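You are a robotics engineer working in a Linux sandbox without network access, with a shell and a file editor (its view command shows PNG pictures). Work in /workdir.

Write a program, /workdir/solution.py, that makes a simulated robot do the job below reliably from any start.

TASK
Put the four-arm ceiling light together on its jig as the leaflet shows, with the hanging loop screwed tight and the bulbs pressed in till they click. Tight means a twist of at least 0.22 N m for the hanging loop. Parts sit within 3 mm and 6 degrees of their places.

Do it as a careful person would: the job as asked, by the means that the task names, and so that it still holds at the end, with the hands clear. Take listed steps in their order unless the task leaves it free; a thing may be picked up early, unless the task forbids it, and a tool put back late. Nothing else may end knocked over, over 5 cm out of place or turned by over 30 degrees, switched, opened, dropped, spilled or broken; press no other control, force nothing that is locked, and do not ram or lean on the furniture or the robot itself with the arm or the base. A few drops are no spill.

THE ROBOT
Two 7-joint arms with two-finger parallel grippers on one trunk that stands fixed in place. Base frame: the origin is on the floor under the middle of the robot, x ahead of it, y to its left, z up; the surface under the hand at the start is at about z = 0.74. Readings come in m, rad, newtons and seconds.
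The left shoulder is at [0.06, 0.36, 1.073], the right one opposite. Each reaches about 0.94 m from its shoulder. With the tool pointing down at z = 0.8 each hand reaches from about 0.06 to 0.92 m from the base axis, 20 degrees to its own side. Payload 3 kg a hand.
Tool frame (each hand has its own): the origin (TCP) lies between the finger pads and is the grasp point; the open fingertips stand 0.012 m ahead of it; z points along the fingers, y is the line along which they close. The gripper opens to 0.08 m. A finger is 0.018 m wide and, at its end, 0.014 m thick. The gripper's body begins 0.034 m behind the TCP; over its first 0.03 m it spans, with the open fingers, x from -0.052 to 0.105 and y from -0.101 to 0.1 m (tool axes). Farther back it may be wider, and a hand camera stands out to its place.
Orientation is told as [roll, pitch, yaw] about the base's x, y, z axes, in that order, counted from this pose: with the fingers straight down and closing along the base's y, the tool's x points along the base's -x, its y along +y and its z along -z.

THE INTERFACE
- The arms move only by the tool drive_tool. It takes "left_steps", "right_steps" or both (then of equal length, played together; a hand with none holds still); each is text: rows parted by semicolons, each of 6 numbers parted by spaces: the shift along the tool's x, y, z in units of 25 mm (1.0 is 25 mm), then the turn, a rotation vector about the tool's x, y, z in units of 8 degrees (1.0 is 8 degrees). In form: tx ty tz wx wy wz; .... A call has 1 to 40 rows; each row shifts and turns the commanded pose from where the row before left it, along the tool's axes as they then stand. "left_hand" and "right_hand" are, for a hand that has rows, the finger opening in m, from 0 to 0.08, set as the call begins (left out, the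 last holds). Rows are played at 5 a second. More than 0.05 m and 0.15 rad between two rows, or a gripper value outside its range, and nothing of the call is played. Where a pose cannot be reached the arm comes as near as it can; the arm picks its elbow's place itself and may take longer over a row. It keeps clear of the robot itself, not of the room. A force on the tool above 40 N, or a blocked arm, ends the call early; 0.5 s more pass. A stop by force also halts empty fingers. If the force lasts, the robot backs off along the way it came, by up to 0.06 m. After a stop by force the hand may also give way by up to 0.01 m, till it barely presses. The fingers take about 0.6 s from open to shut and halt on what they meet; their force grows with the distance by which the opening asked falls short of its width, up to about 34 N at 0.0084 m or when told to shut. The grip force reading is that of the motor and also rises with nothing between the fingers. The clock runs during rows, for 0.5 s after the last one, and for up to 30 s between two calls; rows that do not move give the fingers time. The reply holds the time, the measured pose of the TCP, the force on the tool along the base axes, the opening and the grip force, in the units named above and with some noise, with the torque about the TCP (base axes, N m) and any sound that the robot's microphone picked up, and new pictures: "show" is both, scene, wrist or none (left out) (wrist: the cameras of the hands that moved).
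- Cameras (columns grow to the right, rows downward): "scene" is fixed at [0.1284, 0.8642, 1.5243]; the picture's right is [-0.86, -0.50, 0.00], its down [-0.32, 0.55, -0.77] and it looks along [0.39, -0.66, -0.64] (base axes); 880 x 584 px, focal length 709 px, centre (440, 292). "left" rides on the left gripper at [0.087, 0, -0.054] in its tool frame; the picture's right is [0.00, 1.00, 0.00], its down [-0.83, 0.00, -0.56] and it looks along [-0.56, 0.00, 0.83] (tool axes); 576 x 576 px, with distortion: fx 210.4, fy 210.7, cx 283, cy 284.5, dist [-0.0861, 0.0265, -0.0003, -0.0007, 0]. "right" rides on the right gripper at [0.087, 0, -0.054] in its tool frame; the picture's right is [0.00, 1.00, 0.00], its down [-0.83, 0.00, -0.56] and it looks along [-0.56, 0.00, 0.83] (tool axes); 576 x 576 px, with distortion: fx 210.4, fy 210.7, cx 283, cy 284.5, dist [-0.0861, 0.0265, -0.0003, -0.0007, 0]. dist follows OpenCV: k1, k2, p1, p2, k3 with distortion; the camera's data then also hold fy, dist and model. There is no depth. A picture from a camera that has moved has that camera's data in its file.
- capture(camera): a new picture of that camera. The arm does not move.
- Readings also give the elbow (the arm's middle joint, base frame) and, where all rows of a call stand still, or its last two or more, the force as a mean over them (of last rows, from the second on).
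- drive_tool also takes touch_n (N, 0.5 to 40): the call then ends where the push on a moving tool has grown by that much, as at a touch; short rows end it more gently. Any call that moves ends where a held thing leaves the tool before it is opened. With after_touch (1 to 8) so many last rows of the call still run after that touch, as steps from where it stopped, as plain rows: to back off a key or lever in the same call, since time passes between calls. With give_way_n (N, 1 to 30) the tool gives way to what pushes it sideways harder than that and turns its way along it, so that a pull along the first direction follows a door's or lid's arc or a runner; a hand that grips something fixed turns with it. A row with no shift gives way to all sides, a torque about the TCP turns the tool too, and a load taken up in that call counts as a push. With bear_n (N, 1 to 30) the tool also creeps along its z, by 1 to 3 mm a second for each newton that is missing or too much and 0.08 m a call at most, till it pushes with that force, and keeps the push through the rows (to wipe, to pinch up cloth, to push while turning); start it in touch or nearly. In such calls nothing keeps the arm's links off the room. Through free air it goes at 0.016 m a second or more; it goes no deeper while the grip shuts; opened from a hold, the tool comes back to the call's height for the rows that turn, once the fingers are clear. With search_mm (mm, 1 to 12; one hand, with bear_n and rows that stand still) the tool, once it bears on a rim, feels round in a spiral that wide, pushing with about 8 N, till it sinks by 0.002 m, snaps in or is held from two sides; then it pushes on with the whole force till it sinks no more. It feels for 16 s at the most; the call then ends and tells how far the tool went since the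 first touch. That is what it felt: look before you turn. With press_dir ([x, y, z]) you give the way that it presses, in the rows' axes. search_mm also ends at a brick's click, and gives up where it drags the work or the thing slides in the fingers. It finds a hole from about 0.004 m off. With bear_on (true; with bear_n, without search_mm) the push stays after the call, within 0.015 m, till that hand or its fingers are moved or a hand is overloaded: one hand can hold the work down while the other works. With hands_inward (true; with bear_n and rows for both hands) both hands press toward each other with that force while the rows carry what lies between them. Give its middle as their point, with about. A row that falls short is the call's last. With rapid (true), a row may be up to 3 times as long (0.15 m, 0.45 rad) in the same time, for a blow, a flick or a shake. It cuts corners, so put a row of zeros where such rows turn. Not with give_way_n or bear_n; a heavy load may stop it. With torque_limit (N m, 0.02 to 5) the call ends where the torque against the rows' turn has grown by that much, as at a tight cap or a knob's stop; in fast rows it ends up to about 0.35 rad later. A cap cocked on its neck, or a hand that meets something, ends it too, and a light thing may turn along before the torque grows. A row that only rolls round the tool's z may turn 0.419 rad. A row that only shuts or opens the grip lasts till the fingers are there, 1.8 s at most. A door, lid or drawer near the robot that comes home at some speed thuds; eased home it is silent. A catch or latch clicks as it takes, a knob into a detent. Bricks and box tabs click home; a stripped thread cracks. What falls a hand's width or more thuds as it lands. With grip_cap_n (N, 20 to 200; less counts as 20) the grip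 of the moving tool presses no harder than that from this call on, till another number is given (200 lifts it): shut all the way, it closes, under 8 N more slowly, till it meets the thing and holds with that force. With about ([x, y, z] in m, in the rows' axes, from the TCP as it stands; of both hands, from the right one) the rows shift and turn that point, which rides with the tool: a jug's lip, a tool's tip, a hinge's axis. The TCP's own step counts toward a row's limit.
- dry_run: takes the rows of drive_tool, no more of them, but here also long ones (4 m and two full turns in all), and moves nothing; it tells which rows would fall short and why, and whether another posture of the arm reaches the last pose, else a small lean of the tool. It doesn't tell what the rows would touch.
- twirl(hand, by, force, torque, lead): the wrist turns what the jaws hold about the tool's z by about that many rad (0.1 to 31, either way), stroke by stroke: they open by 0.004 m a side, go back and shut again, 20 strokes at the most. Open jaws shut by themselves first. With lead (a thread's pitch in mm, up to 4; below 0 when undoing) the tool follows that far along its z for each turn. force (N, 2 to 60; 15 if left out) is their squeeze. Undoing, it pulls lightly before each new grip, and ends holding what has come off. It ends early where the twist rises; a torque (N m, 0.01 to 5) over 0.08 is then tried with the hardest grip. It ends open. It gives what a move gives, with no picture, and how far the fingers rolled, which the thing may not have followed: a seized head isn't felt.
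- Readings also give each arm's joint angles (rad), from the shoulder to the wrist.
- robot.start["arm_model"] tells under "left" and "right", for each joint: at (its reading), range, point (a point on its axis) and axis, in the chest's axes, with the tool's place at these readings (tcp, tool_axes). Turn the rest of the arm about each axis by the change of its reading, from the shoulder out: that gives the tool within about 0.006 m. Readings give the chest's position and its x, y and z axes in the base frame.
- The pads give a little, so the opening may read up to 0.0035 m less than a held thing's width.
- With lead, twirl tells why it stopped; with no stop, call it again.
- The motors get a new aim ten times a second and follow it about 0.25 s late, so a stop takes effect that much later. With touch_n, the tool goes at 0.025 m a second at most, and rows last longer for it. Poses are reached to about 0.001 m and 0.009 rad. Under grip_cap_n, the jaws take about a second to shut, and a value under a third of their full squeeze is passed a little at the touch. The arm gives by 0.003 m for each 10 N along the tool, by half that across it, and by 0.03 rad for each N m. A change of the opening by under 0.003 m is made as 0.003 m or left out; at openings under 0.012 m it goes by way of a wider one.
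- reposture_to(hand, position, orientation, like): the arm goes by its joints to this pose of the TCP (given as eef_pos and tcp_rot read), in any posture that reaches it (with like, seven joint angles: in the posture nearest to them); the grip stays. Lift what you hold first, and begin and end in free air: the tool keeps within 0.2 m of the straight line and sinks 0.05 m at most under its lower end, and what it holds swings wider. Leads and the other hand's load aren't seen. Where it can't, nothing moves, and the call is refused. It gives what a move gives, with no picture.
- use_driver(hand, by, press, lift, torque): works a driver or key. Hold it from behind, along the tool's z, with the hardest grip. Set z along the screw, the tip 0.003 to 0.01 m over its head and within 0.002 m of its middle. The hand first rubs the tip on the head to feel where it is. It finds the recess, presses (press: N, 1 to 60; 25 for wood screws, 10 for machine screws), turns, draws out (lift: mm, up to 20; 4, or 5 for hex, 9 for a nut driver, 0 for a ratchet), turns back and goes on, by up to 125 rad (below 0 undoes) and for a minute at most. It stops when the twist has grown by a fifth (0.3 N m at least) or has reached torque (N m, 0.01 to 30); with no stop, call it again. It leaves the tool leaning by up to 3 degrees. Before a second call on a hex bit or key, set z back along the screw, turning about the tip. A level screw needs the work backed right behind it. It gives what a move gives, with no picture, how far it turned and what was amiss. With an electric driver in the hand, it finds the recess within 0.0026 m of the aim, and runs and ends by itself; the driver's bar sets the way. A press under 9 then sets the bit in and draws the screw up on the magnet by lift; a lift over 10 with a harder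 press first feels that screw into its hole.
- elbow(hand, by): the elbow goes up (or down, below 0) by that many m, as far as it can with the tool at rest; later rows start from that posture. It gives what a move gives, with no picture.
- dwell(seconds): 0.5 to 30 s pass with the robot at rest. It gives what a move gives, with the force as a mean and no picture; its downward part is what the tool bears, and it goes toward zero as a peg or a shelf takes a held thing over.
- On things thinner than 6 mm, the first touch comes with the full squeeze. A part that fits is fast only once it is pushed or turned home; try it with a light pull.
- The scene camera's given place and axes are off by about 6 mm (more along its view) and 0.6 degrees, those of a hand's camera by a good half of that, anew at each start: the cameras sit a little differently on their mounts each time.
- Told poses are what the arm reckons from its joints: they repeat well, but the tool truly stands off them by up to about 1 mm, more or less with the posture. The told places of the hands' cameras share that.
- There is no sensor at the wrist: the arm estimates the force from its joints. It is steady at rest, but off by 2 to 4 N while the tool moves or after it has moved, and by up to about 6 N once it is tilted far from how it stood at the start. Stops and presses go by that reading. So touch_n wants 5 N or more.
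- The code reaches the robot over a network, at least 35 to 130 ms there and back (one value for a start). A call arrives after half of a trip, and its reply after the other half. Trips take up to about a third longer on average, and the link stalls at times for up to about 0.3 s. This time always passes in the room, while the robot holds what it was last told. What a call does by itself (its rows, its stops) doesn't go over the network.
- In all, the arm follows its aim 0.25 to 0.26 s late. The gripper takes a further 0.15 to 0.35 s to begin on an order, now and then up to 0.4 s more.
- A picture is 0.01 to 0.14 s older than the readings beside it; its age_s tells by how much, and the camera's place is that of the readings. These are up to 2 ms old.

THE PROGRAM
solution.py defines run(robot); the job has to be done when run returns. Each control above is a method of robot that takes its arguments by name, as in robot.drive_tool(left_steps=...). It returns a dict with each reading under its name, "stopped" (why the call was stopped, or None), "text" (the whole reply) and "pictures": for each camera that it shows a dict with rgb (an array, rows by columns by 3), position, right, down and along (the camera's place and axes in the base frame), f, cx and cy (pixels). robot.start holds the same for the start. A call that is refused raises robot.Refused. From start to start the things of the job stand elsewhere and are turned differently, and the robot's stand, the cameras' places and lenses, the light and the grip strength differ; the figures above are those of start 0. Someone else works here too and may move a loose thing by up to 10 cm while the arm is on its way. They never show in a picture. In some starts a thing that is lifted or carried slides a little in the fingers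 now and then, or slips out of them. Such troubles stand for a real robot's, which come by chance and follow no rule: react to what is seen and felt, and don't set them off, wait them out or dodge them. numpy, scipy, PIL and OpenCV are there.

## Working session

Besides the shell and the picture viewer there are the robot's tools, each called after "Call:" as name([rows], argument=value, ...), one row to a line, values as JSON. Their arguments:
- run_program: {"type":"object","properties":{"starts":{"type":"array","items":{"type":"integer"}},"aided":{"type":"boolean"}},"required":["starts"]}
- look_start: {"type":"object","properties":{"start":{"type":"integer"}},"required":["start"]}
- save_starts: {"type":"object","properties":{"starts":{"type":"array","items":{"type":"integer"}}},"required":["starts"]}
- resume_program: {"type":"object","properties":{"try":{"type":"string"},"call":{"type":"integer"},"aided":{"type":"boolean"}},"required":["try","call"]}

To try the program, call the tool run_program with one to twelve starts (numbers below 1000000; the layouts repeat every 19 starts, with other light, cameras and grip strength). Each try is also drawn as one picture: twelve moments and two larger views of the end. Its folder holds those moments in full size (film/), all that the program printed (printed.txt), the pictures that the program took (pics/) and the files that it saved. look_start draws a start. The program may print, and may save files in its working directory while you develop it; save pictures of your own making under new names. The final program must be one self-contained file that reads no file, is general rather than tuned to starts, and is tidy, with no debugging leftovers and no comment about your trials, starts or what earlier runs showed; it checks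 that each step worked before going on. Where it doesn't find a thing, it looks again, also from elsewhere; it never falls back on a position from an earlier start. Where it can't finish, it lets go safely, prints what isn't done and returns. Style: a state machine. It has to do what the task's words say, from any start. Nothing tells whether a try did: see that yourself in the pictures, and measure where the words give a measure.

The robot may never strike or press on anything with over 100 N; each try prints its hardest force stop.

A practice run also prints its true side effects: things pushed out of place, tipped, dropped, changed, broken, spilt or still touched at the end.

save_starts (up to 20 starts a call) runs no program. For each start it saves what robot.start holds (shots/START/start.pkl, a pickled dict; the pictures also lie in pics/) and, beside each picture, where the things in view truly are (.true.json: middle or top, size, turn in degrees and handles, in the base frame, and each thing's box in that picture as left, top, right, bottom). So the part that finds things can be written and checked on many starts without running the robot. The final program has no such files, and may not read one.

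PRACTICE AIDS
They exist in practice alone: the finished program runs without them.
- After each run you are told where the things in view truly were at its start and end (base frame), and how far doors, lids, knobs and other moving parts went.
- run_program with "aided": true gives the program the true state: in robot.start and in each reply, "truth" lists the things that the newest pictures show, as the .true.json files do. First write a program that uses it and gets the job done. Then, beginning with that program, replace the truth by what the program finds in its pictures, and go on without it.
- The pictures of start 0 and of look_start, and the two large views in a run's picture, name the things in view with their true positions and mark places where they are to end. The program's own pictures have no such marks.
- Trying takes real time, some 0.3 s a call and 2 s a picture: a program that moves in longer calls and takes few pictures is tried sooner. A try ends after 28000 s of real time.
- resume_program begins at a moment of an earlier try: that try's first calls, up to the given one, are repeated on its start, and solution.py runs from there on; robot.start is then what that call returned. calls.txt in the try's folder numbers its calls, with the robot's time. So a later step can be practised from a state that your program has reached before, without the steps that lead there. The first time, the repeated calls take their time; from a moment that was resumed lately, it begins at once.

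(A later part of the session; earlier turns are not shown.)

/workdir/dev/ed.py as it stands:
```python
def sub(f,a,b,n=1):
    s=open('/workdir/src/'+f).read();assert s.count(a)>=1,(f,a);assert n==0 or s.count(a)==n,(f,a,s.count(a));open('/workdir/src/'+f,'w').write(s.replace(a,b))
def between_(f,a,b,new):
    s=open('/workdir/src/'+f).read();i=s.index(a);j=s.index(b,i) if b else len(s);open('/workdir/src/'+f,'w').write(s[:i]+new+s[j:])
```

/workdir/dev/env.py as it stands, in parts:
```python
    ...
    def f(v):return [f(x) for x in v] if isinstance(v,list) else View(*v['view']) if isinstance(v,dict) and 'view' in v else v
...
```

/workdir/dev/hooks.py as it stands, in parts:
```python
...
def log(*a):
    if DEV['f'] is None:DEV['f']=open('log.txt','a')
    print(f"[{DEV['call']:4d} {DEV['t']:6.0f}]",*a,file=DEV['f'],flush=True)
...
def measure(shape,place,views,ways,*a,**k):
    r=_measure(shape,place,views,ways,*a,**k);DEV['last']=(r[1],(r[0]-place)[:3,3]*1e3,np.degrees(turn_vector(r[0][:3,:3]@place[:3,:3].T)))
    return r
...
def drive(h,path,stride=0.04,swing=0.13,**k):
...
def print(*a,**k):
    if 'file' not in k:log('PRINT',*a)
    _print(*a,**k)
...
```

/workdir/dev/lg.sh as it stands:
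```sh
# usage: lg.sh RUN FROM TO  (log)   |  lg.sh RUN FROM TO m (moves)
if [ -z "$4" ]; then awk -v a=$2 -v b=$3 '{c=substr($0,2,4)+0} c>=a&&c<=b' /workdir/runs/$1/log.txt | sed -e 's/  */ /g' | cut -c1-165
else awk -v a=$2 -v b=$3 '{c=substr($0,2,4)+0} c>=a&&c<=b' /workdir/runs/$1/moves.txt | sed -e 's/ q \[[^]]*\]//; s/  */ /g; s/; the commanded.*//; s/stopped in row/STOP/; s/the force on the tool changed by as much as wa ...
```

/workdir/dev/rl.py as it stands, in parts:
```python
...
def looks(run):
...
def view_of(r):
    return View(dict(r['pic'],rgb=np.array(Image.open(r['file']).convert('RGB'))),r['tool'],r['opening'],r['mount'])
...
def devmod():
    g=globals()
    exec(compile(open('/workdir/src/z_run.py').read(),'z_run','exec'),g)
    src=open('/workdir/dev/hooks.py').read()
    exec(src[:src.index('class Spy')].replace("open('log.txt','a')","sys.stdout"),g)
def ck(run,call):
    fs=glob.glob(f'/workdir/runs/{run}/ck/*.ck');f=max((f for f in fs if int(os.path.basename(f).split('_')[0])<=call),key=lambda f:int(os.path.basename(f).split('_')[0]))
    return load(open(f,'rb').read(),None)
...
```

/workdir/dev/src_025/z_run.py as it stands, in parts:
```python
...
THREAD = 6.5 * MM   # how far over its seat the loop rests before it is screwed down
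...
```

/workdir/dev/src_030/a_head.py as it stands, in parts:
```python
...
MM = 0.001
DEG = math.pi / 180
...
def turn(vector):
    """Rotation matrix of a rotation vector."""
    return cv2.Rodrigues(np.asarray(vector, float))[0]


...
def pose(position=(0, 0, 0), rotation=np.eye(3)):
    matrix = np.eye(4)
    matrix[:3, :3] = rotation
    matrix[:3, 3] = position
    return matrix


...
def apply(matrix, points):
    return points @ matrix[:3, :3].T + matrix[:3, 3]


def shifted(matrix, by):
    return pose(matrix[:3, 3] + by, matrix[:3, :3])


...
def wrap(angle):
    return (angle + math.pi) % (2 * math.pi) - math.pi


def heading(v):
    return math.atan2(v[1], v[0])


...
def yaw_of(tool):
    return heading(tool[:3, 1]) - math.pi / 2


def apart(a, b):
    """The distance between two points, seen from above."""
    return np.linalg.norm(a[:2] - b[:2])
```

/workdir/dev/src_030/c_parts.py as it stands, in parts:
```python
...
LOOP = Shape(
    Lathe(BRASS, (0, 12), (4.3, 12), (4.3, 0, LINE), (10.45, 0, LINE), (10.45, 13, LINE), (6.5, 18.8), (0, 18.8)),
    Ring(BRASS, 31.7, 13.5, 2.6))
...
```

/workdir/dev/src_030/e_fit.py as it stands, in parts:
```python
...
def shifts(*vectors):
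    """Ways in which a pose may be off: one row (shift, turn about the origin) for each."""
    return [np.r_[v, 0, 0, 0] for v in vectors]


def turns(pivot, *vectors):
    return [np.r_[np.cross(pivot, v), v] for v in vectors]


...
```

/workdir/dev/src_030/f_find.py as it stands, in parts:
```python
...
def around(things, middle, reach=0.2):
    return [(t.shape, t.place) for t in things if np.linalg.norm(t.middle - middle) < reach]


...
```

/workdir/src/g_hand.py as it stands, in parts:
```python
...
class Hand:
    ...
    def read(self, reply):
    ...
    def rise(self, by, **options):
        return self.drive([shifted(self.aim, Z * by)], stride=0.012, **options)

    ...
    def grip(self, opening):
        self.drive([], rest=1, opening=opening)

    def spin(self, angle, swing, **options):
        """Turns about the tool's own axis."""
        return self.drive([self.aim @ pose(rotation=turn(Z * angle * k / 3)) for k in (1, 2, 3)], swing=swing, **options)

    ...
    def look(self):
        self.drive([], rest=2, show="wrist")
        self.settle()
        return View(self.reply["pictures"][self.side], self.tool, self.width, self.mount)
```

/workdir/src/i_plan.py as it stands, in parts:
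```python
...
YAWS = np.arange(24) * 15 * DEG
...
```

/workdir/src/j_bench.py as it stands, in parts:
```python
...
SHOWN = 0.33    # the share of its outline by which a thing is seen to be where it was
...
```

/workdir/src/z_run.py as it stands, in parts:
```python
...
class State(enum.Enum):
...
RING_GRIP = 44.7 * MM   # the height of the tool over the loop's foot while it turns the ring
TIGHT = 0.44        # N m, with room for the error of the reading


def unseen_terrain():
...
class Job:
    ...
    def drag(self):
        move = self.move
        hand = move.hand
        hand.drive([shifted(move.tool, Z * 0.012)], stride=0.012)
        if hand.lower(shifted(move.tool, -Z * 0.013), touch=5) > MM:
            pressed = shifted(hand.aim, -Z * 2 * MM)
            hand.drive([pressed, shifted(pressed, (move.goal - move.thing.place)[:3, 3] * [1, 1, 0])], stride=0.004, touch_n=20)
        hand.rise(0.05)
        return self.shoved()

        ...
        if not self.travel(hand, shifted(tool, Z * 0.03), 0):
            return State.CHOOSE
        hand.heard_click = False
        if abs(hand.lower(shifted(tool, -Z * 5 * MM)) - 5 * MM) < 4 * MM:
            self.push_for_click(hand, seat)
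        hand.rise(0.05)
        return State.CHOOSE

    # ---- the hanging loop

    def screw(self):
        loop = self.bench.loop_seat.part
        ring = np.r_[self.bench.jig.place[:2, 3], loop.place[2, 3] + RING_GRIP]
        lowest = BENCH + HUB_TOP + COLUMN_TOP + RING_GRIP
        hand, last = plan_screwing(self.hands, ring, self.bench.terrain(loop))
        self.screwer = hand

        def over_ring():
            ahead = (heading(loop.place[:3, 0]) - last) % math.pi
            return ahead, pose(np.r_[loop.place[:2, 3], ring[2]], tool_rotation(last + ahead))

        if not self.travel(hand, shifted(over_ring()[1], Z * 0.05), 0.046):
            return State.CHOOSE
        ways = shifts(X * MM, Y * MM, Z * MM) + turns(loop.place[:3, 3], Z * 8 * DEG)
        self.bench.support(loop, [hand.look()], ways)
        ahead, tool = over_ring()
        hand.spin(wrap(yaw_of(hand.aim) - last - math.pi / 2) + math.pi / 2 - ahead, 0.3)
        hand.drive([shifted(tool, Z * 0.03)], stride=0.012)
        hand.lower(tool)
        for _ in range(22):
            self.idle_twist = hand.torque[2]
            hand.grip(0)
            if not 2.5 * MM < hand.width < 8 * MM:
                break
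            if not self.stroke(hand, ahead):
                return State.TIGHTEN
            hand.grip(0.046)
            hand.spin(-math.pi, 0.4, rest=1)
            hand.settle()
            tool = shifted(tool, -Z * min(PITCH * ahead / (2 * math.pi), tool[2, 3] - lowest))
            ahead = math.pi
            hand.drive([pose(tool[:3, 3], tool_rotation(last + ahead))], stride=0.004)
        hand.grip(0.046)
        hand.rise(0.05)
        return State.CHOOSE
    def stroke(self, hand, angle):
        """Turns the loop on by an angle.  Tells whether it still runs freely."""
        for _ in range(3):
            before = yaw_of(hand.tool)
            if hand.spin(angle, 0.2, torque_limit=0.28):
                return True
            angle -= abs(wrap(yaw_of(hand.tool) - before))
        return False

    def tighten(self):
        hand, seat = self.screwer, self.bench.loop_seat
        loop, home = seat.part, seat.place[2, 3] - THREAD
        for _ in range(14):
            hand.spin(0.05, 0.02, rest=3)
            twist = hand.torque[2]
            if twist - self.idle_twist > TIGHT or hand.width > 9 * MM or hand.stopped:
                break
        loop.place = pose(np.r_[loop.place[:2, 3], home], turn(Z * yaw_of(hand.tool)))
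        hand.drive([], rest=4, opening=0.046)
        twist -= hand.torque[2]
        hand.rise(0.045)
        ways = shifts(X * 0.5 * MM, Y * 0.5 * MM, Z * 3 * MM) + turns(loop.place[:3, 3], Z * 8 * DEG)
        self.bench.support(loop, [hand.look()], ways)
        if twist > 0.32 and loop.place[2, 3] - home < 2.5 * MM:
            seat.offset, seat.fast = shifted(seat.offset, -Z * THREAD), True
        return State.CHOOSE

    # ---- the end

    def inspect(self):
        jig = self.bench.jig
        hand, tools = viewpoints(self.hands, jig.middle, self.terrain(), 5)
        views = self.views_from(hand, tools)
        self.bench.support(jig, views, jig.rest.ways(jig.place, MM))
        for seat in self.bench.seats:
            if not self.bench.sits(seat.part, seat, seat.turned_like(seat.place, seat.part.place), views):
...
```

View /workdir/dev/a.png

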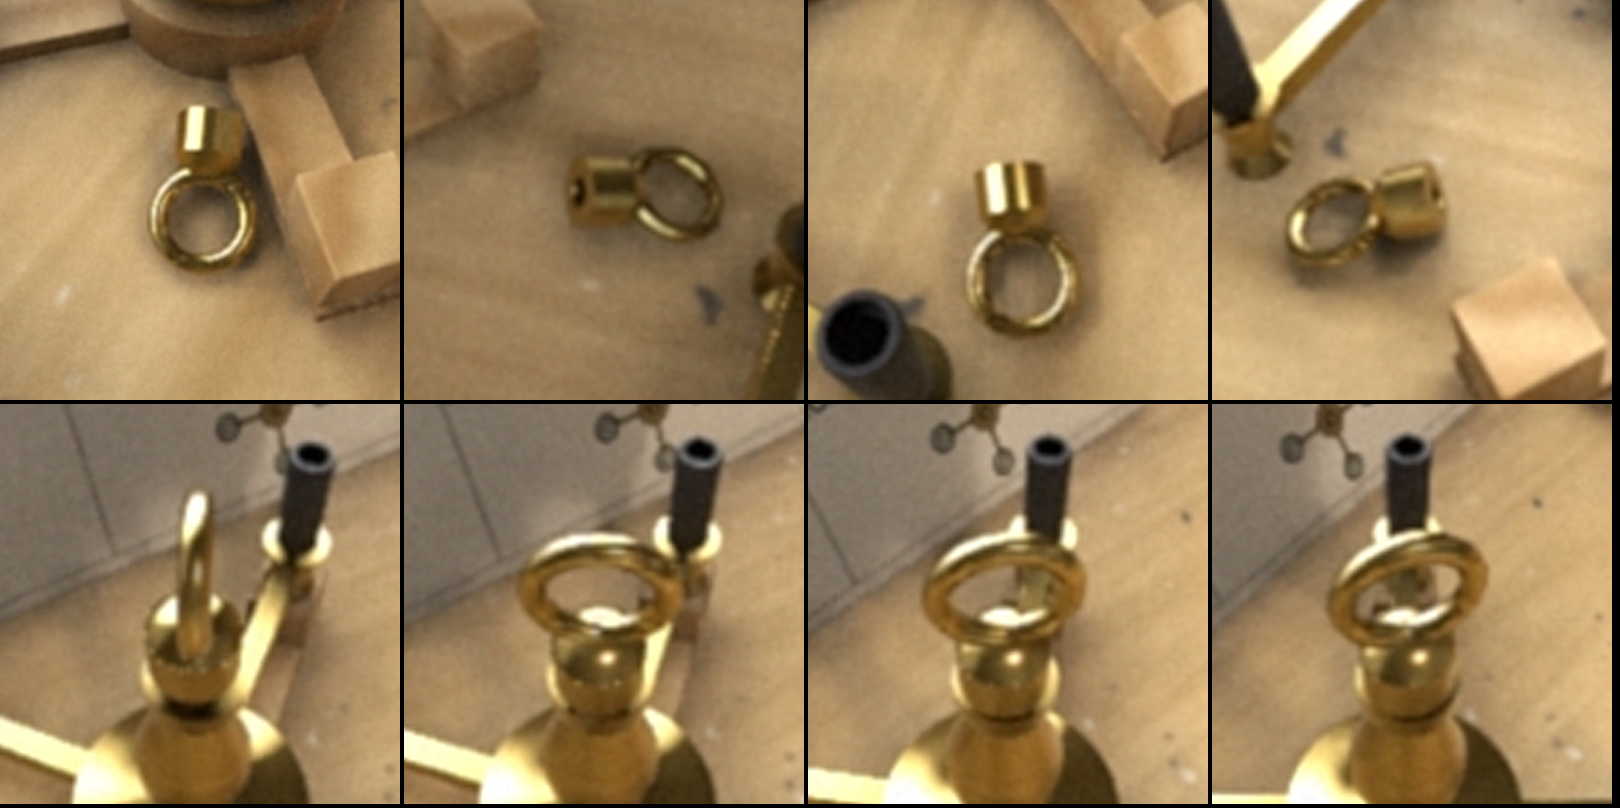

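```bash
cd /workdir; cp -r src dev/src_032; cat > /tmp/e.py <<'EOF'
exec(open('/workdir/dev/ed.py').read())
sub('z_run.py','''        ways = shifts(X * MM, Y * MM, Z * MM) + turns(loop.place[:3, 3], Z * 8 * DEG)
        self.bench.support(loop, [hand.look()], ways)
        ahead, tool = over_ring()
''','''        self.measure_loop(hand.look())
        ahead, tool = over_ring()
''')
sub('z_run.py','''        for _ in range(22):
            self.idle_twist = hand.torque[2]
            hand.grip(0)
            if not 2.5 * MM < hand.width < 8 * MM:
                break
            if not self.stroke(hand, ahead):
                return State.TIGHTEN
''','''        for _ in range(22):
            self.idle_twist = hand.torque[2]
            hand.grip(0)
            if not 2.5 * MM < hand.width < 8 * MM:
                break
            if not self.stroke(hand, ahead):
                return State.TIGHTEN
''')
sub('z_run.py','''        """Turns the loop on by an angle.  Tells whether it still runs freely."""
        for _ in range(3):
            before = yaw_of(hand.tool)
            if hand.spin(angle, 0.2, torque_limit=0.28):
                return True
            angle -= abs(wrap(yaw_of(hand.tool) - before))
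        return False
''','''        """Turns the loop on by an angle.  Tells whether it still runs freely: a tight ring prises the fingers apart."""
        width = hand.width
        for _ in range(3):
            before = yaw_of(hand.tool)
            ended = hand.spin(angle, 0.2, torque_limit=0.28)
            if ended or hand.width > width + MM:
                return hand.width < width + MM
            angle -= abs(wrap(yaw_of(hand.tool) - before))
        return False
''')
sub('z_run.py','''    # ---- the hanging loop

''','''    # ---- the hanging loop

    def measure_loop(self, view):
        """Finds how high the loop stands on its thread, and how its ring is turned.  Tells whether the view shows it."""
        loop = self.bench.loop_seat.part
        others = around([thing for thing in self.bench.things if thing is not loop], loop.middle)
        ways = shifts(X * MM, Y * MM, Z * 3 * MM) + turns(loop.place[:3, 3], Z * 8 * DEG)
        starts = [loop.place @ pose(rotation=turn(Z * yaw)) for yaw in YAWS[:12]]
        place, support = max((measure(LOOP, start, [view], ways, others) for start in starts), key=lambda fit: fit[1])
        if support > SHOWN:
            loop.place = place
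        return support > SHOWN

''')
sub('z_run.py','''        ways = shifts(X * 0.5 * MM, Y * 0.5 * MM, Z * 3 * MM) + turns(loop.place[:3, 3], Z * 8 * DEG)
        self.bench.support(loop, [hand.look()], ways)
        if twist''','''        self.measure_loop(hand.look())
        if twist''')
sub('z_run.py','stride=0.004, touch_n=20)','stride=0.0025, touch_n=12)')
EOF
python /tmp/e.py; cat dev/ed.py; cat dev/env.py; cat > dev/t40.py <<'EOF'
exec(open('/workdir/dev/rl.py').read())
import re
for run in sorted(glob.glob('/workdir/runs/032_start*'))+sorted(glob.glob('/workdir/runs/030_start*')):
    run=os.path.basename(run);L=looks(run);lines=open(f'/workdir/runs/{run}/log.txt').read().split('\n')
    for i,l in enumerate(lines):
        if l.endswith('] SCREW') or l.endswith('] TIGHTEN'):
            c=int(l[1:5]);job,state,_=ck(run,c);k=min(k for k in L if k>c);v=view_of(L[k]);loop=job.bench.loop_seat.part
            ref=[x for x in lines[i:] if 'support LOOP' in x][0]
            if l.endswith('TIGHTEN'):loop.place[2,3]=job.bench.loop_seat.place[2,3]-THREAD
            h0=heading(loop.place[:3,0]);t=time.time()
            others = around([thing for thing in job.bench.things if thing is not loop], loop.middle)
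            ways = shifts(X * MM, Y * MM, Z * 3 * MM) + turns(loop.place[:3, 3], Z * 8 * DEG)
            fits=[measure(LOOP, loop.place @ pose(rotation=turn(Z * yaw)), [v], ways, others) for yaw in YAWS[:12]]
            p,s=max(fits,key=lambda f:f[1])
            print(run,l[-7:],k,'best %.2f'%s,'dh %.0f'%((math.degrees(heading(p[:3,0])-h0)+90)%180-90),'vs tool %.0f'%((math.degrees(heading(p[:3,0])-yaw_of(v.tool))+90)%180-90),apply(p,LOOP.middle)*1e3,'| was',ref[-28:],np.round([f[1]*100 for f in fits]).astype(int),'%.1fs'%(time.time()-t))
EOF
python dev/t40.py
```

```text
def sub(f,a,b,n=1):
    s=open('/workdir/src/'+f).read();assert s.count(a)>=1,(f,a);assert n==0 or s.count(a)==n,(f,a,s.count(a));open('/workdir/src/'+f,'w').write(s.replace(a,b))
def between_(f,a,b,new):
    s=open('/workdir/src/'+f).read();i=s.index(a);j=s.index(b,i) if b else len(s);open('/workdir/src/'+f,'w').write(s[:i]+new+s[j:])
import glob,pickle,time,sys,os,json
for _f in sorted(glob.glob('/workdir/src/[a-y]_*.py')): exec(compile(open(_f).read(),_f,'exec'))
from PIL import Image,ImageDraw
np.set_printoptions(precision=2,suppress=True,linewidth=200)
def tool_of(r,side):
    a=r[side+'_tcp_rot'];return pose(r[side+'_eef_pos'],tool_rotation(a[2],a[1],a[0]))
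def survey(n,cal=True):
    st,o=pickle.load(open(glob.glob(f'/workdir/runs/00[567]_start{n}/survey.pkl')[0],'rb'))
    cf=f'/workdir/dev/cal{n}.pkl';C=pickle.load(open(cf,'rb')) if cal and os.path.exists(cf) else {}
    vs={s:[View(r['pictures'][s],tool_of(r,s),r[s+'_width'],C[s] if C else np.eye(4)) for r in o if r['side']==s] for s in SIDES}
    T={}
    for r in [st]+o:
        for t in r['truth']:T[(t['name'],tuple(np.round(t['centre'],2)))]=t
    return st,vs,list(T.values())
def truth_pose(t):
    c=np.array(t['centre']);y=t['yaw']*DEG;k=t['name'].split()[1]
    if k=='arm':return k,pose(np.r_[(c+level(y)*0.04375)[:2],BENCH],turn(Z*y))
    if k=='bulb':
        R=turn(Z*(y-math.pi/2))@turn(Y*t['tilt']*DEG);return k,pose(c-R[:,2]*.028,R)
    return k,pose(np.r_[c[:2],BENCH])
def sheet(ims,out='/workdir/dev/a.png',W=1750):
    x=y=h=0;pos=[];ims=[Image.fromarray(i) if isinstance(i,np.ndarray) else i for i in ims]
    for i in ims:
        if x+i.width>W:x=0;y+=h;h=0
        pos.append((x,y));x+=i.width+4;h=max(h,i.height+4)
    im=Image.new('RGB',(W,y+h))
    for i,p in zip(ims,pos):im.paste(i,p)
    im.save(out)
def overlay(items,v,size=430,pad=8,flip=True,focus=None):
    """items: (shape, world pose)"""
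    uvs=[]
    for S,T in items:
        p,t=S.outline(apply(inverse(T),v.eye),max(1.0*MM,np.linalg.norm(T[:3,3]-v.eye)/150));uv=v.project(apply(T,p));uvs.append(uv[v.shows(uv)])
    uv=uvs[0] if focus is None else v.project(np.array(focus))
    if len(uv)==0:return Image.new('RGB',(20,20))
    lo=np.clip(uv.min(0)-pad,0,575);hi=np.clip(uv.max(0)+pad,0,575);z=size/max(max(hi-lo),1)
    M=np.array([[z,0,-lo[0]*z],[0,z,-lo[1]*z]]);im=cv2.warpAffine(v.rgb,M,tuple(np.maximum((hi-lo)*z,2).astype(int)),flags=cv2.INTER_CUBIC)
    for k,uv in enumerate(uvs):
        for u in (uv-lo)*z:cv2.circle(im,tuple(np.round(u).astype(int)),1,[(0,255,255),(255,0,255),(0,255,0)][k%3],-1)
    im=Image.fromarray(im)
    return im.rotate(180) if flip else im
SH={'arm':ARM,'column':COLUMN,'dish':DISH,'tube':TUBE,'bulb':BULB,'loop':LOOP}
def saved(run):
    S=pickle.load(open(glob.glob(f'/workdir/runs/{run}*/saved.pkl')[0],'rb'))
    def f(v):return [f(x) for x in v] if isinstance(v,list) else View(*v['view']) if isinstance(v,dict) and 'view' in v else v
    return {k:f(v) for k,v in S.items()}
def tool_from(f):
    j=json.load(open(f));R=np.array([j['right'],j['down'],j['along']]).T
    C=np.array([[0,1,0],[-.829,0,-.559],[-.559,0,.829]]).T
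    Rt=Rotation.from_matrix(R@np.linalg.inv(C)).as_matrix();return pose(np.array(j['position'])-Rt@[.087,0,-.054],Rt)
032_start48 ] SCREW 216 best 0.72 dh -2 vs tool -2 [701.3 -68.9 913.4] | was OOP [701.4 -68.9 913.8] 0.7  [71 70 45 37 35 34 34 34 33 34 48 72] 0.6s
032_start48 TIGHTEN 287 best 0.66 dh 84 vs tool 2 [700.1 -69.  907.3] | was OP [700.3 -68.7 907. ] 0.68  [28 29 30 41 60 66 66 48 44 30 29 29] 0.6s
032_start48 ] SCREW 289 best 0.68 dh -5 vs tool -5 [700.2 -68.8 907.1] | was OP [700.3 -68.8 907. ] 0.61  [61 68 46 29 27 26 25 25 27 38 40 68] 0.6s
032_start48 TIGHTEN 307 best 0.68 dh -29 vs tool 4 [700.2 -68.8 907.4] | was OP [700.2 -68.8 907.3] 0.67  [47 46 33 32 31 31 35 37 41 67 68 68] 0.6s
032_start51 ] SCREW 207 best 0.69 dh 4 vs tool 4 [700.6  81.  913.8] | was OP [700.5  81.1 914.3] 0.68  [69 67 48 40 40 39 40 39 37 40 49 69] 0.6s
032_start51 TIGHTEN 286 best 0.75 dh -89 vs tool 3 [700.   80.9 908.2] | was OP [700.3  81.  908.7] 0.76  [41 41 31 40 50 75 75 74 49 35 41 35] 0.6s
032_start52 ] SCREW 238 best 0.66 dh -5 vs tool -5 [650.5  29.9 912.8] | was OP [650.1  30.  913.8] 0.65  [66 60 46 38 33 32 33 34 33 39 48 66] 0.6s
032_start52 TIGHTEN 311 best 0.69 dh -87 vs tool -1 [650.2  29.9 907.8] | was  [ 0.1 -0.1 -0.3] tilt 0.0/0 [27 27 25 27 38 68 69 68 68 38 29 30] 0.6s
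032_start53 ] SCREW 197 best 0.73 dh 3 vs tool 3 [700.9 131.  912.6] | was OP [700.5 131.  913.5] 0.74  [73 73 50 41 41 39 39 40 40 41 56 73] 0.6s
032_start53 TIGHTEN 273 best 0.74 dh -72 vs tool 4 [701.  130.9 908. ] | was OP [700.9 131.  908.2] 0.75  [31 39 37 37 41 53 74 73 74 49 46 36] 0.5s
032_start53 ] SCREW 275 best 0.74 dh 1 vs tool 1 [700.9 131.  907.9] | was OP [700.9 131.1 908.1] 0.76  [74 74 44 36 28 30 33 33 37 55 55 74] 0.8s
032_start53 TIGHTEN 293 best 0.78 dh -28 vs tool 5 [701.  130.8 908.3] | was OP [701.  130.9 908.5] 0.78  [43 40 34 39 40 36 44 56 59 69 78 78] 0.7s
032_start55 ] SCREW 160 best 0.71 dh -3 vs tool -3 [700.4 130.3 912.5] | was OOP [700.  130.4 913.3] 0.7  [71 66 48 37 35 38 36 35 36 39 50 71] 0.7s
032_start55 TIGHTEN 238 best 0.72 dh 84 vs tool 3 [699.8 130.3 908.1] | was OP [699.9 130.5 908.4] 0.72  [40 38 40 40 66 72 71 71 46 38 39 40] 0.8s
032_start56 ] SCREW 160 best 0.64 dh -2 vs tool -2 [700.6  29.7 913. ] | was OP [701.   29.6 913.7] 0.63  [62 64 40 35 33 33 34 33 33 39 42 63] 0.7s
032_start56 TIGHTEN 235 best 0.63 dh -83 vs tool 2 [699.8  29.8 908.6] | was OP [699.9  29.8 908.6] 0.64  [32 34 33 32 43 62 63 63 45 43 34 33] 1.1s
032_start59 ] SCREW 190 best 0.72 dh -2 vs tool -2 [699.4 130.2 914. ] | was OP [699.4 130.2 914.1] 0.72  [71 72 49 38 37 38 37 35 37 40 49 71] 0.7s
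032_start59 TIGHTEN 277 best 0.74 dh -86 vs tool 4 [699.4 130.4 908. ] | was OP [699.4 130.4 908. ] 0.73  [37 36 36 38 53 73 74 74 48 46 39 39] 1.2s
032_start63 ] SCREW 199 best 0.63 dh -4 vs tool -4 [650.5 180.6 912.3] | was OP [650.1 180.8 913.5] 0.61  [62 52 43 38 34 34 33 34 35 37 45 63] 0.7s
032_start63 ] SCREW 274 best 0.57 dh 89 vs tool 89 [649.8 180.9 908.8] | was OP [648.9 181.8 912.4] 0.35  [38 37 40 40 52 53 57 57 44 41 41 38] 0.8s
032_start63 ] SCREW 282 best 0.59 dh -83 vs tool -83 [649.3 181.3 909.4] | was OOP [648.7 182.  911.8] 0.4  [42 35 35 36 38 52 59 58 46 38 38 43] 0.5s
032_start63 ] SCREW 290 best 0.61 dh -74 vs tool -74 [649.6 181.4 908.9] | was OP [649.  182.1 911.6] 0.41  [41 38 35 36 38 39 61 61 54 41 38 40] 0.4s
032_start63 ] SCREW 298 best 0.60 dh -68 vs tool -68 [649.5 181.6 909.3] | was OP [649.1 182.2 911.6] 0.38  [38 35 34 36 37 35 59 60 60 60 40 35] 0.4s
032_start63 ] SCREW 306 best 0.60 dh -62 vs tool -62 [649.6 181.3 909. ] | was OP [649.3 182.3 911.5] 0.35  [35 36 35 34 34 36 59 60 60 60 38 36] 0.5s
032_start63 ] SCREW 314 best 0.60 dh -58 vs tool -58 [649.8 182.  909.4] | was OP [649.8 182.7 911.6] 0.34  [34 29 29 28 35 35 37 60 60 59 45 35] 0.5s
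030_start38 ] SCREW 158 best 0.60 dh -0 vs tool -0 [700.6 130.1 913.9] | was OP [700.7 130.2 913.9] 0.58  [59 58 47 37 35 32 34 33 34 42 45 60] 0.8s
030_start38 TIGHTEN 233 best 0.68 dh 87 vs tool 3 [700.5 130.3 907.8] | was OP [700.2 130.1 907.7] 0.73  [34 37 37 42 51 65 68 66 44 29 34 33] 0.8s
030_start41 ] SCREW 221 best 0.58 dh -2 vs tool -1 [ 649.9 -120.   912.7] | was [ 649.6 -120.   913.5] 0.56  [58 58 40 30 29 31 30 31 29 32 38 57] 0.8s
030_start41 TIGHTEN 304 best 0.51 dh 85 vs tool 15 [ 649.6 -119.4  907.8] | was [ 649.6 -119.7  907.1] 0.52  [27 26 33 37 36 51 51 51 34 27 29 29] 0.7s
030_start48 ] SCREW 216 best 0.62 dh -0 vs tool -0 [700.8 -68.8 913.3] | was OP [700.7 -68.8 913.6] 0.62  [62 59 49 36 36 35 36 35 37 37 48 60] 0.6s
030_start48 TIGHTEN 301 best 0.68 dh 84 vs tool 4 [700.6 -69.  907.3] | was OP [700.4 -68.6 907. ] 0.67  [26 27 27 38 63 68 68 50 41 29 29 28] 0.4s
030_start50 ] SCREW 183 best 0.63 dh -3 vs tool -3 [650.2 -21.1 912. ] | was OP [650.9 -21.2 913.4] 0.63  [63 63 41 30 29 28 28 28 28 38 39 62] 0.5s
030_start50 TIGHTEN 255 best 0.56 dh -75 vs tool 5 [650.7 -21.3 907.3] | was OOP [650.6 -21.2 907.2] 0.6  [26 26 26 24 25 35 55 56 55 44 35 27] 0.6s
030_start54 ] SCREW 213 best 0.71 dh -3 vs tool -3 [649.5  79.8 913. ] | was OOP [649.2  79.8 913.4] 0.7  [70 71 48 38 36 35 35 35 37 39 49 71] 0.7s
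030_start54 TIGHTEN 290 best 0.71 dh 86 vs tool 5 [649.2  79.2 907.8] | was OP [649.4  79.7 908.5] 0.71  [39 37 38 48 49 67 70 71 47 37 39 40] 0.7s
```

```bash
cd /workdir; sh dev/lg.sh 032_start48 276 308 m | sed -e 's/-> \[[^]]*\]//' | cut -c1-150; echo; sh dev/lg.sh 032_start53 262 294 m | sed -e 's/-> \[[^]]*\]//' | cut -c1-150
```

```text
[ 276 888.7] r 18 {'torque_limit': 0.28}  [ 0. 0.1 -0.2] F [-8.8 -1.5 0.1] T [-0.02, -0.1, -0.12] w 5.1 
[ 277 890.3] r 1 {'right_hand': 0.046}  [ 0. 0. -0.3] F [0.4 0.1 0.2] T [-0.02, 0.02, -0.07] w 45.8 
[ 278 892.9] r 10 {}  [ -0.3 -0.1 -179.8] F [ 1. 0.7 -0.9] T [0.02, 0.2, -0.03] w 45.8 
[ 279 893.6] r 1 {}  [ -0.3 -0.1 180. ] F [ 0.9 0.8 -0.9] T [0.0, 0.16, 0.0] w 45.8 
[ 280 895.2] r 1 {'right_hand': 0.0}  [ -0.1 0.2 179.9] F [ 2.2 0.1 -1. ] T [-0.01, 0.16, 0.0] w 5.1 
[ 281 897.6] r 18 {'torque_limit': 0.28}  [ -0.1 0.2 138. ] F [ 0.3 -0.3 -0.3] T [-0.17, -0.12, 0.23] w 5.1 ['STOP 6 (right hand): the torque grew by 
[ 282 900.4] r 15 {'torque_limit': 0.28}  [-0.2 0.1 84.2] F [-0.1 -0.8 0.3] T [-0.02, 0.06, -0.17] w 5.3 ['STOP 7 (right hand): the torque grew by the
[ 283 901.3] r 9 {'torque_limit': 0.28}  [-0.3 0. 80.8] F [ 2. 1.7 -0.5] T [-0.22, 0.25, 0.05] w 5.3 ['STOP 2 (right hand): the torque grew by the amo
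[ 284 903.1] r 6 {}  [-0.4 0. 78.6] F [ 1.9 0.6 -0.5] T [-0.28, 0.1, 0.49] w 5.3 
[ 285 904.9] r 4 {'right_hand': 0.046}  [-0.4 0. 78.3] F [ 1.9 0.5 -0.5] T [-0.08, 0.23, 0.22] w 45.5 
[ 286 906.2] r 4 {}  [-0.4 0. 78.3] F [ 1.2 0. -1.3] T [0.11, -0.06, 0.07] w 45.5 
[ 287 907.2] r 2 {'show': 'wrist'}  [-0.4 0. 78.3] F [ 1.1 -0.1 -1. ] T [0.1, -0.03, 0.06] w 45.5 
[ 288 909.5] r 7 {'right_hand': 0.046}  [ 0.2 0.1 80.4] F [ 0.7 0.4 -0.5] T [-0.01, 0.1, 0.07] w 45.5 
[ 289 910.4] r 2 {'show': 'wrist'}  [ 0.2 0.1 80.3] F [ 0.7 0.4 -0.5] T [-0.02, 0.13, 0.07] w 45.5 
[ 290 911.6] r 3 {}  [ 0.2 0.1 82.4] F [ 0.7 0.2 -0.6] T [-0.07, 0.15, 0.11] w 45.5 
[ 291 912.6] r 2 {}  [ 0.2 0.1 82.3] F [ 1.4 -0.7 0.4] T [0.03, 0.25, 0.24] w 45.5 
[ 292 915.6] r 12 {'touch_n': 7}  [ 0.2 0.1 82.3] F [1.4 1. 0.7] T [0.07, 0.13, 0.21] w 45.5 
[ 293 916.9] r 1 {'right_hand': 0.0}  [ 0.1 -0.1 81.7] F [-0.1 0.9 0.7] T [-0.15, 0.2, -0.26] w 5.3 
[ 294 917.9] r 9 {'torque_limit': 0.28}  [ 0.1 0. 77.1] F [0.7 1.3 0.2] T [0.04, 0.24, -0.06] w 5.1 ['STOP 2 (right hand): the torque grew by the amou
[ 295 918.8] r 9 {'torque_limit': 0.28}  [ 0. 0. 74.5] F [-0.2 0.6 1.5] T [-0.17, 0.15, -0.18] w 5.1 ['STOP 2 (right hand): the torque grew by the amo
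[ 296 919.7] r 9 {'torque_limit': 0.28}  [ 0. 0. 71.4] F [1.7 1.7 0.6] T [-0.21, 0.16, -0.18] w 5.1 ['STOP 2 (right hand): the torque grew by the amou
[ 297 921.4] r 6 {}  [ 0. 0. 69.4] F [1. 0.3 0.4] T [0.07, 0.08, 0.33] w 5.1 
[ 298 923.2] r 6 {}  [ 0.1 0. 67. ] F [ 1.6 0.3 -0.1] T [0.09, 0.13, 0.52] w 5.3 
[ 299 925.0] r 6 {}  [ 0.1 0.1 64.3] F [ 1.5 0.4 -0.6] T [0.16, 0.07, 0.47] w 5.3 
[ 300 926.7] r 6 {}  [ 0.2 0.1 61.3] F [2. 0.1 0.6] T [0.2, 0.17, 0.64] w 5.3 
[ 301 928.5] r 6 {}  [ 0.3 0.1 58.5] F [ 2.2 -0.2 1. ] T [-0.15, 0.37, 0.57] w 5.3 
[ 302 930.3] r 6 {}  [ 0.3 0.1 55.9] F [2.2 0.9 1.1] T [-0.36, 0.2, 0.58] w 5.3 
[ 303 932.0] r 6 {}  [ 0.1 0.1 53.1] F [2.2 1. 1.5] T [0.1, 0.08, 0.64] w 5.5 
[ 304 933.8] r 6 {}  [ 0.2 0.2 50.3] F [2. 0.6 0.4] T [-0.03, -0.02, 0.66] w 5.5 
[ 305 935.5] r 4 {'right_hand': 0.046}  [ 0.2 0.2 49.3] F [ 1.6 1.2 -0.2] T [-0.26, 0.12, 0.1] w 45.3 
[ 306 936.9] r 4 {}  [ 0.2 0.1 49.3] F [ 0.7 0.8 -1. ] T [0.04, 0.03, 0.0] w 45.3 
[ 307 937.9] r 2 {'show': 'wrist'}  [ 0.2 0.2 49.3] F [ 0.7 0.9 -0.8] T [0.05, 0.01, 0.0] w 45.3 
[ 308 945.8] r 29 {'right_hand': 0.0714}  [-0.2 0.2 30.6] F [ 1.7 0.7 -0.3] T [-0.17, 0.22, 0.1] w 71.5 

[ 262 833.1] l 1 {}  [-0.1 0. 44.8] F [ 1.7 -0.5 0.3] T [0.02, 0.3, 0.1] w 45.4 
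[ 263 834.5] l 1 {'left_hand': 0.0}  [-0.1 -0.1 44.8] F [ 2.3 -1.5 0.3] T [0.08, 0.21, 0.11] w 5.1 
[ 264 838.0] l 18 {'torque_limit': 0.28}  [ 0. 0. -53.2] F [ 1. -0.1 0.8] T [-0.07, 0.29, 0.02] w 5.1 ['STOP 11 (left hand): the torque grew by the am
[ 265 839.0] l 9 {'torque_limit': 0.28}  [ 0. 0.1 -58.2] F [0.8 1.9 0.1] T [-0.22, 0.38, -0.03] w 5.1 ['STOP 2 (left hand): the torque grew by the amo
[ 266 839.9] l 9 {'torque_limit': 0.28}  [ 0.1 0.1 -61.8] F [ 2.3 0.5 -1. ] T [-0.44, 0.4, 0.19] w 5.1 ['STOP 2 (left hand): the torque grew by the am
[ 267 841.7] l 6 {}  [ 0.2 0.1 -64. ] F [ 0.6 2.2 -0.9] T [-0.39, 0.18, 0.44] w 5.4 
[ 268 843.5] l 6 {}  [ 0.3 0.2 -66.8] F [ 0.9 1.6 -1.5] T [-0.27, 0.12, 0.36] w 5.4 
[ 269 845.3] l 6 {}  [ 0.4 0.2 -69.5] F [ 1.3 3.4 -1. ] T [-0.32, 0.12, 0.43] w 5.4 
[ 270 847.0] l 6 {}  [ 0.2 0.2 -72.5] F [ 1.7 1.6 -0.8] T [-0.28, 0.11, 0.54] w 5.4 
[ 271 849.0] l 4 {'left_hand': 0.046}  [ 0.2 0.2 -73. ] F [ 1.9 1.8 -1.1] T [-0.25, 0.11, 0.24] w 45.4 
[ 272 850.4] l 4 {}  [ 0.2 0.2 -73. ] F [ 1.9 0.5 -0.5] T [-0.16, 0.11, -0.03] w 45.4 
[ 273 851.4] l 2 {'show': 'wrist'}  [ 0.2 0.2 -73. ] F [ 1.8 0.5 -0.5] T [-0.16, 0.1, -0.02] w 45.4 
[ 274 853.6] l 7 {'left_hand': 0.046}  [ 0. 0.1 -68.9] F [ 1.3 -0.3 -0.6] T [-0.07, 0.03, -0.02] w 45.4 
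[ 275 854.6] l 2 {'show': 'wrist'}  [ 0. 0.1 -68.9] F [ 1.3 -0.2 -0.6] T [-0.08, 0.04, -0.01] w 45.4 
[ 276 855.8] l 3 {}  [ 0. 0.1 -67.6] F [ 0.9 -0.7 -0.1] T [-0.03, 0.0, 0.08] w 45.4 
[ 277 856.8] l 2 {}  [ 0. 0.1 -67.7] F [0.1 1.5 2. ] T [-0.24, 0.03, 0.15] w 45.4 
[ 278 859.8] l 12 {'touch_n': 7}  [ 0. 0.1 -67.7] F [1.3 2.1 0.3] T [-0.18, 0.22, 0.19] w 45.4 
[ 279 861.2] l 1 {'left_hand': 0.0}  [ -0.1 0.1 -68. ] F [-0. 1.8 0.2] T [-0.17, 0.24, 0.07] w 5.1 
[ 280 862.1] l 6 {'torque_limit': 0.28}  [ -0.1 0.1 -71.7] F [1.2 0.2 2.1] T [-0.42, 0.16, 0.05] w 5.1 ['STOP 2 (left hand): the torque grew by the am
[ 281 863.0] l 6 {'torque_limit': 0.28}  [ -0.1 0.1 -75.4] F [ 1. -0.1 0.2] T [-0.24, 0.19, -0.22] w 5.1 ['STOP 2 (left hand): the torque grew by the 
[ 282 863.9] l 6 {'torque_limit': 0.28}  [ 0. 0.1 -78.7] F [2. 2.2 1.2] T [-0.25, 0.22, -0.12] w 5.1 ['STOP 2 (left hand): the torque grew by the amou
[ 283 865.7] l 6 {}  [ -0.1 0.1 -80.8] F [ 1.2 -0.6 2.3] T [0.15, 0.25, 0.33] w 5.1 
[ 284 867.5] l 6 {}  [ -0.2 0.1 -83.5] F [ 2.2 -0.3 1.7] T [0.09, 0.45, 0.35] w 5.4 
[ 285 869.2] l 6 {}  [ -0.3 0.1 -85.9] F [1.1 1.4 0.4] T [-0.15, 0.21, 0.54] w 5.4 
[ 286 871.0] l 6 {}  [ -0.3 0. -88.7] F [ 1.6 1.5 -0.4] T [-0.31, 0.2, 0.48] w 5.4 
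[ 287 872.8] l 6 {}  [ -0.4 0. -91.6] F [1.1 0.6 0.9] T [-0.24, 0.21, 0.51] w 5.4 
[ 288 874.6] l 6 {}  [ -0.3 0.1 -94.5] F [2.6 1.5 1.1] T [-0.35, 0.35, 0.51] w 5.4 
[ 289 876.4] l 6 {}  [ -0.4 0.1 -97.2] F [ 1.1 -0.3 1.3] T [0.15, 0.35, 0.62] w 5.4 
[ 290 878.1] l 6 {}  [ -0.5 0.1 -100. ] F [ 1.2 -0.5 1.4] T [-0.31, 0.3, 0.7] w 5.8 
[ 291 879.9] l 4 {'left_hand': 0.046}  [ -0.5 0.1 -101. ] F [ 1.1 -0.3 1.2] T [-0.14, 0.3, 0.16] w 45.4 
[ 292 881.3] l 4 {}  [ -0.4 0. -101. ] F [ 1.8 -0.2 -1.6] T [0.06, 0.1, 0.13] w 45.4 
[ 293 882.2] l 2 {'show': 'wrist'}  [ -0.5 0.1 -101. ] F [ 1.6 -0.5 -1.1] T [0.08, 0.09, 0.12] w 45.4 
[ 294 890.5] l 33 {'left_hand': 0.0714}  [ 0.1 0. -149.7] F [ 2.5 2.3 -0.3] T [-0.4, 0.3, 0.15] w 71.7 
```

```bash
cd /workdir; cat > /tmp/e.py <<'EOF'
exec(open('/workdir/dev/ed.py').read())
sub('z_run.py','''and how its ring is turned.  Tells whether the view shows it."""''','''and how its ring is turned."""''')
sub('z_run.py','''            loop.place = place
        return support > SHOWN
''','''            loop.place = place
''')
EOF
python /tmp/e.py; cat dev/dev.sh; cat dev/resume.txt; tail -25 dev/hooks.py; ls runs/032_start63/ck | sort -n | sed -n '28,50p' | tr '\n' ' '
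```

```text
cd /workdir; python dev/build.py src/z_run.py dev/hooks.py && python -c "import solution"
026_start15
_find=find
def find(views,wanted,low,high,known=()):
    r=_find(views,wanted,low,high,known)
    for t in r[1][:4]:log('    hint',SN[t.shape],t.middle*1e3,round(t.score,2))
    for t in r[0] if len(known)>1 else []:log('NOTE found',SN[t.shape],t.middle*1e3,round(t.score,2),vs_truth(t.shape,t.place))
    return r
_print=print
def print(*a,**k):
    if 'file' not in k:log('PRINT',*a)
    _print(*a,**k)
def run(robot):
    cv2.setNumThreads(1);robot=DEV['robot']=Spy(robot);DEV['t']=robot.start['time']
    if robot.start['time']>0:
        import glob
        folder=open('/workdir/dev/resume.txt').read().split()[0]
        f,=glob.glob(f"/workdir/runs/{folder}*/ck/*_{robot.start['time']:.1f}.ck")
        job,state,DEV['call']=load(open(f,'rb').read(),robot)
        robot.start['arm_model']=pickle.load(open('/workdir/shots/0/start.pkl','rb'))['arm_model']
        for k,v in Job(robot).__dict__.items():job.__dict__.setdefault(k,v)
        job.bench.__dict__.setdefault('hints',[])
        for t in job.bench.things:
            if t.rest in TUMBLED.values():t.place=right_way_up(t.shape,t.place)
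        job.run(state)
    else:Job(robot).run()
    log('END real %.0f cpu %.0f mem %d'%(time.time()-DEV['t0'],time.process_time(),resource.getrusage(0).ru_maxrss/1024))
137_487.0.ck 139_497.8.ck 144_507.1.ck 147_510.4.ck 150_525.9.ck 154_533.8.ck 156_546.6.ck 161_556.6.ck 164_560.0.ck 167_573.5.ck 171_581.4.ck 172_590.0.ck 177_603.1.ck 180_606.5.ck 182_617.2.ck 186_625.1.ck 188_637.6.ck 193_645.4.ck 196_648.7.ck 272_810.4.ck 280_824.7.ck 288_838.1.ck 296_851.0.ck 
```

```bash
cd /workdir; echo 032_start63 > dev/resume.txt; echo "dict(until=900)" > dev/faults.txt; sh dev/dev.sh
```

```text
2671 lines
```

Call:
resume_program(try="032_start63", call=272, aided=true)

```text
start 63: the program ran to its end; ended at 915 s after 46 calls; force stops 1, the hardest at 40 N; side effects: none; picture: runs/033_start63/film.png
truly, at the start (base frame, m): light arm middle [0.533, 0.514, 0.777], turned -33.0 degrees; glass dish middle [0.587, -0.252, 0.747], turned -112.0 degrees; candle tube middle [0.562, -0.126, 0.76], turned -157.0 degrees; light arm middle [0.46, 0.17, 0.777], turned 79.0 degrees; glass dish middle [0.353, -0.092, 0.747], turned -128.0 degrees; candle tube middle [0.843, -0.135, 0.76], turned 46.0 degrees; light arm middle [0.662, 0.358, 0.777], turned 167.0 degrees; glass dish middle [0.686, -0.067, 0.747], turned 99.0 degrees; candle tube middle [0.706, -0.293, 0.76], turned 115.0 degrees; light arm middle [0.539, 0.622, 0.777], turned -27.0 degrees; glass dish middle [0.925, -0.224, 0.747], turned -165.0 degrees; candle tube middle [0.509, -0.194, 0.76], turned 125.0 degrees; brass column middle [0.748, 0.562, 0.783], turned -47.0 degrees; candle bulb middle [0.652, 0.085, 0.752], turned 24.0 degrees; candle bulb middle [0.616, -0.026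, 0.752], turned 3.0 degrees; candle bulb middle [0.386, 0.106, 0.752], turned 105.0 degrees
truly, at the end (base frame, m): light arm middle [0.599, 0.131, 0.812], turned -135.0 degrees; glass dish middle [0.587, -0.252, 0.747], turned -112.0 degrees; candle tube middle [0.562, -0.126, 0.76], turned -157.0 degrees; light arm middle [0.6, 0.231, 0.812], turned 134.0 degrees; glass dish middle [0.568, 0.099, 0.811], turned -144.0 degrees; candle tube middle [0.843, -0.135, 0.76], turned 46.0 degrees; light arm middle [0.7, 0.23, 0.812], turned 45.0 degrees; glass dish middle [0.73, 0.097, 0.811], turned -81.0 degrees; candle tube middle [0.706, -0.293, 0.76], turned 115.0 degrees; light arm middle [0.699, 0.129, 0.812], turned -46.0 degrees; glass dish middle [0.925, -0.224, 0.747], turned -165.0 degrees; candle tube middle [0.509, -0.194, 0.76], turned 125.0 degrees; brass column middle [0.65, 0.18, 0.841], turned -85.0 degrees; candle bulb middle [0.501, -0.02, 0.752], turned -107.0 degrees; candle bulb middle [0.616, -0.026, 0.752], turned 3.0 degrees; candle bulb middle [0.386, 0.106, 0.752], turned 105.0 degrees
```

```bash
cd /workdir; sh dev/lg.sh 033_start63 272 295;  sh dev/lg.sh 033_start63 272 290 m | sed -e 's/-> \[[^]]*\]//' | cut -c1-150
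```

```text
[ 272 810] CHOOSE
[ 272 810] SCREW
[ 274 815] settle [ 0. -0.1 0.8] [ 0.2 -0.2 -0.2]
[ 277 822] lower gap -0.1 xy [-0.3 -0.1] F [-0.5 -1.1 -0.2] 
[ 278 823] grip w 5.3
[ 279 824] ! ['stopped in row 2 (left hand): the torque grew by the amount asked; the commanded pose is now the measured one']
[ 280 825] ! ['stopped in row 3 (left hand): the torque grew by the amount asked; the commanded pose is now the measured one']
[ 280 825] TIGHTEN
[ 284 832] settle [-0.4 -0.4 -0.6] [ 0.1 0.2 -1. ]
[ 284 832] NOTE tight True idle 0.03
[ 284 832] CHOOSE
[ 284 832] MOVE left DISH [352.8 -92.6 747.1] cost 0.5 along 17 aside 0 skew 0 pitch 20 open 71 yaw -60 -> SEAT [569.1 99. 804. ] cpu 0.4
[ 284 832] APPROACH
[ 287 843] settle [-0.7 2.1 0. ] [ 0.1 -0.1 -0.1]
[ 287 843] support DISH [353.3 -92.5 747.1] 0.62 ERR [ 0.3 -0.5 0. ] tilt 0.0/0
[ 287 843] GRASP
[ 289 849] lower gap 0.4 xy [-0.6 0.5] F [ 0.8 -0.5 0.4] 
[ 290 850] grip w 56.7
[ 291 852] CARRY
[ 292 858] INSERT
[ 293 859] settle [ 0.6 -0.5 1.1] [ 0.2 -0.1 -0.2]
[ 293 859] hold True sup 0.53 moved [ 0.2 0.2 -0.3] [-0.2 -0.4 0. ] ERR [0.9 0.6 0.5] tilt 0.5/0
[ 293 859] seat sup 0.68 moved [-0.9 0.8 -0. ] [ 0. 0. -0.3] [568.2 99.7 804. ]
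[ 294 861] lower gap 0.1 xy [-0.3 -0.3] F [ 0.1 -0.9 -0.4] 
[ 295 862] settle [-0.3 -0.3 0.2] [-0.2 -0.4 0. ]
[ 295 862] hold True sup 0.52 moved [-0. -0.1 0.3] [-0.1 0.2 0. ] ERR [-0.1 0.4 -0.1] tilt 0.5/0
[ 295 862] seat sup 0.64 moved [-1.1 0.5 0. ] [ 0. 0. -0.3] [568. 99.5 804. ]
[ 273 814.3] l 15 {'left_hand': 0.046}  [ 0.2 -0.1 -27.7] F [ 0.6 -1.3 -0.6] T [0.06, 0.03, -0.03] w 45.8 
[ 274 815.3] l 2 {'show': 'wrist'}  [ 0.2 -0.1 -27.7] F [ 0.6 -1.3 -0.7] T [0.08, 0.02, -0.05] w 45.8 
[ 275 817.8] l 6 {}  [ 0.2 0.2 -120.8] F [ 0.1 -0.3 0.1] T [-0.16, 0.03, 0.06] w 45.8 
[ 276 818.7] l 2 {}  [ 0.2 0.2 -120.4] F [-0.5 -1.9 0.4] T [0.18, 0.04, 0.24] w 45.8 
[ 277 821.6] l 12 {'touch_n': 7}  [ 0.2 0.1 -120.4] F [-0.5 -1.1 -0.2] T [0.09, -0.06, 0.03] w 45.8 
[ 278 823.2] l 1 {'left_hand': 0.0}  [ -0.2 -0.1 -120.2] F [-0.2 -0.9 -0.1] T [-0.1, -0.09, 0.08] w 5.3 
[ 279 824.1] l 3 {'torque_limit': 0.28}  [ -0.2 -0.1 -121.7] F [-0.7 -0.9 0.1] T [0.07, -0.07, 0.29] w 5.6 ['STOP 2 (left hand): the torque grew by th
[ 280 825.4] l 3 {'torque_limit': 0.28}  [ -0.2 -0.1 -130.4] F [-0.3 -0.3 0.1] T [-0.07, -0.1, 0.53] w 7.7 ['STOP 3 (left hand): the torque grew by th
[ 281 827.2] l 6 {}  [ -0.4 -0.2 -133.3] F [-0.4 -1. 0.3] T [0.12, -0.06, 0.48] w 8.4 
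[ 282 829.2] l 4 {'left_hand': 0.046}  [ -0.4 -0.2 -134.3] F [-0.5 -1.1 -0. ] T [0.06, -0.13, 0.04] w 46.5 
[ 283 830.5] l 4 {}  [ -0.4 -0.2 -134.3] F [-0.7 -0.6 0.1] T [0.1, 0.05, 0.03] w 46.5 
[ 284 831.5] l 2 {'show': 'wrist'}  [ -0.4 -0.2 -134.3] F [-0.7 -0.9 0.2] T [0.13, 0.06, 0.05] w 46.5 
[ 285 841.4] l 40 {'left_hand': 0.0714}  [ 0.2 20. -60.1] F [ 1.6 -1. -0.1] T [0.17, 0.03, 0.04] w 71.4 
[ 286 842.2] l 1 {'left_hand': 0.0714}  [ 0.1 20. -60.1] F [ 1.6 -1.2 0. ] T [0.19, 0.08, 0.01] w 71.4 
[ 287 843.2] l 2 {'show': 'wrist'}  [ 0.1 20. -60.1] F [ 1.6 -1.2 0. ] T [0.17, 0.08, 0.03] w 71.4 
[ 288 844.2] l 2 {}  [ 0.1 20. -60.1] F [ 1.1 -1.2 0. ] T [0.04, 0.17, 0.1] w 71.4 
[ 289 848.6] l 19 {'touch_n': 7}  [ 0.1 20. -60.1] F [ 0.8 -0.5 0.4] T [-0.1, 0.06, 0.11] w 71.4 
[ 290 850.2] l 1 {'left_hand': 0.0}  [ 0.1 20. -60.1] F [ 0.8 -0.6 0.4] T [-0.07, 0.08, 0.1] w 56.7 
```

```bash
cd /workdir; cat > /tmp/e.py <<'EOF'
exec(open('/workdir/dev/ed.py').read())
between_('z_run.py','    def tighten(self):','    # ---- the end','''    def tighten(self):
        hand, seat = self.screwer, self.bench.loop_seat
        loop, home = seat.part, seat.place[2, 3] - THREAD
        for _ in range(14):
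            hand.spin(0.05, 0.02, rest=3)
            twist, prised = hand.torque[2], hand.width > PRISED
            if twist - self.idle_twist > TIGHT or prised or hand.stopped:
                break
        loop.place = pose(np.r_[loop.place[:2, 3], home], turn(Z * yaw_of(hand.tool)))
        hand.drive([], rest=4, opening=0.046)
        twist -= hand.torque[2]
        hand.rise(0.045)
        self.measure_loop(hand.look())
        if twist > (0.24 if prised else 0.32) and loop.place[2, 3] - home < 2.5 * MM:
            seat.offset, seat.fast = shifted(seat.offset, -Z * THREAD), True
        return State.CHOOSE

''')
sub('z_run.py','''TIGHT = 0.44        # N m, with room for the error of the reading
''','''TIGHT = 0.44        # N m, with room for the error of the reading
PRISED = 9 * MM     # the opening at which the ring has had all the twist that the grip can give
''')
EOF
python /tmp/e.py; echo "{}" > dev/faults.txt; sh dev/dev.sh
```

```text
2672 lines
```

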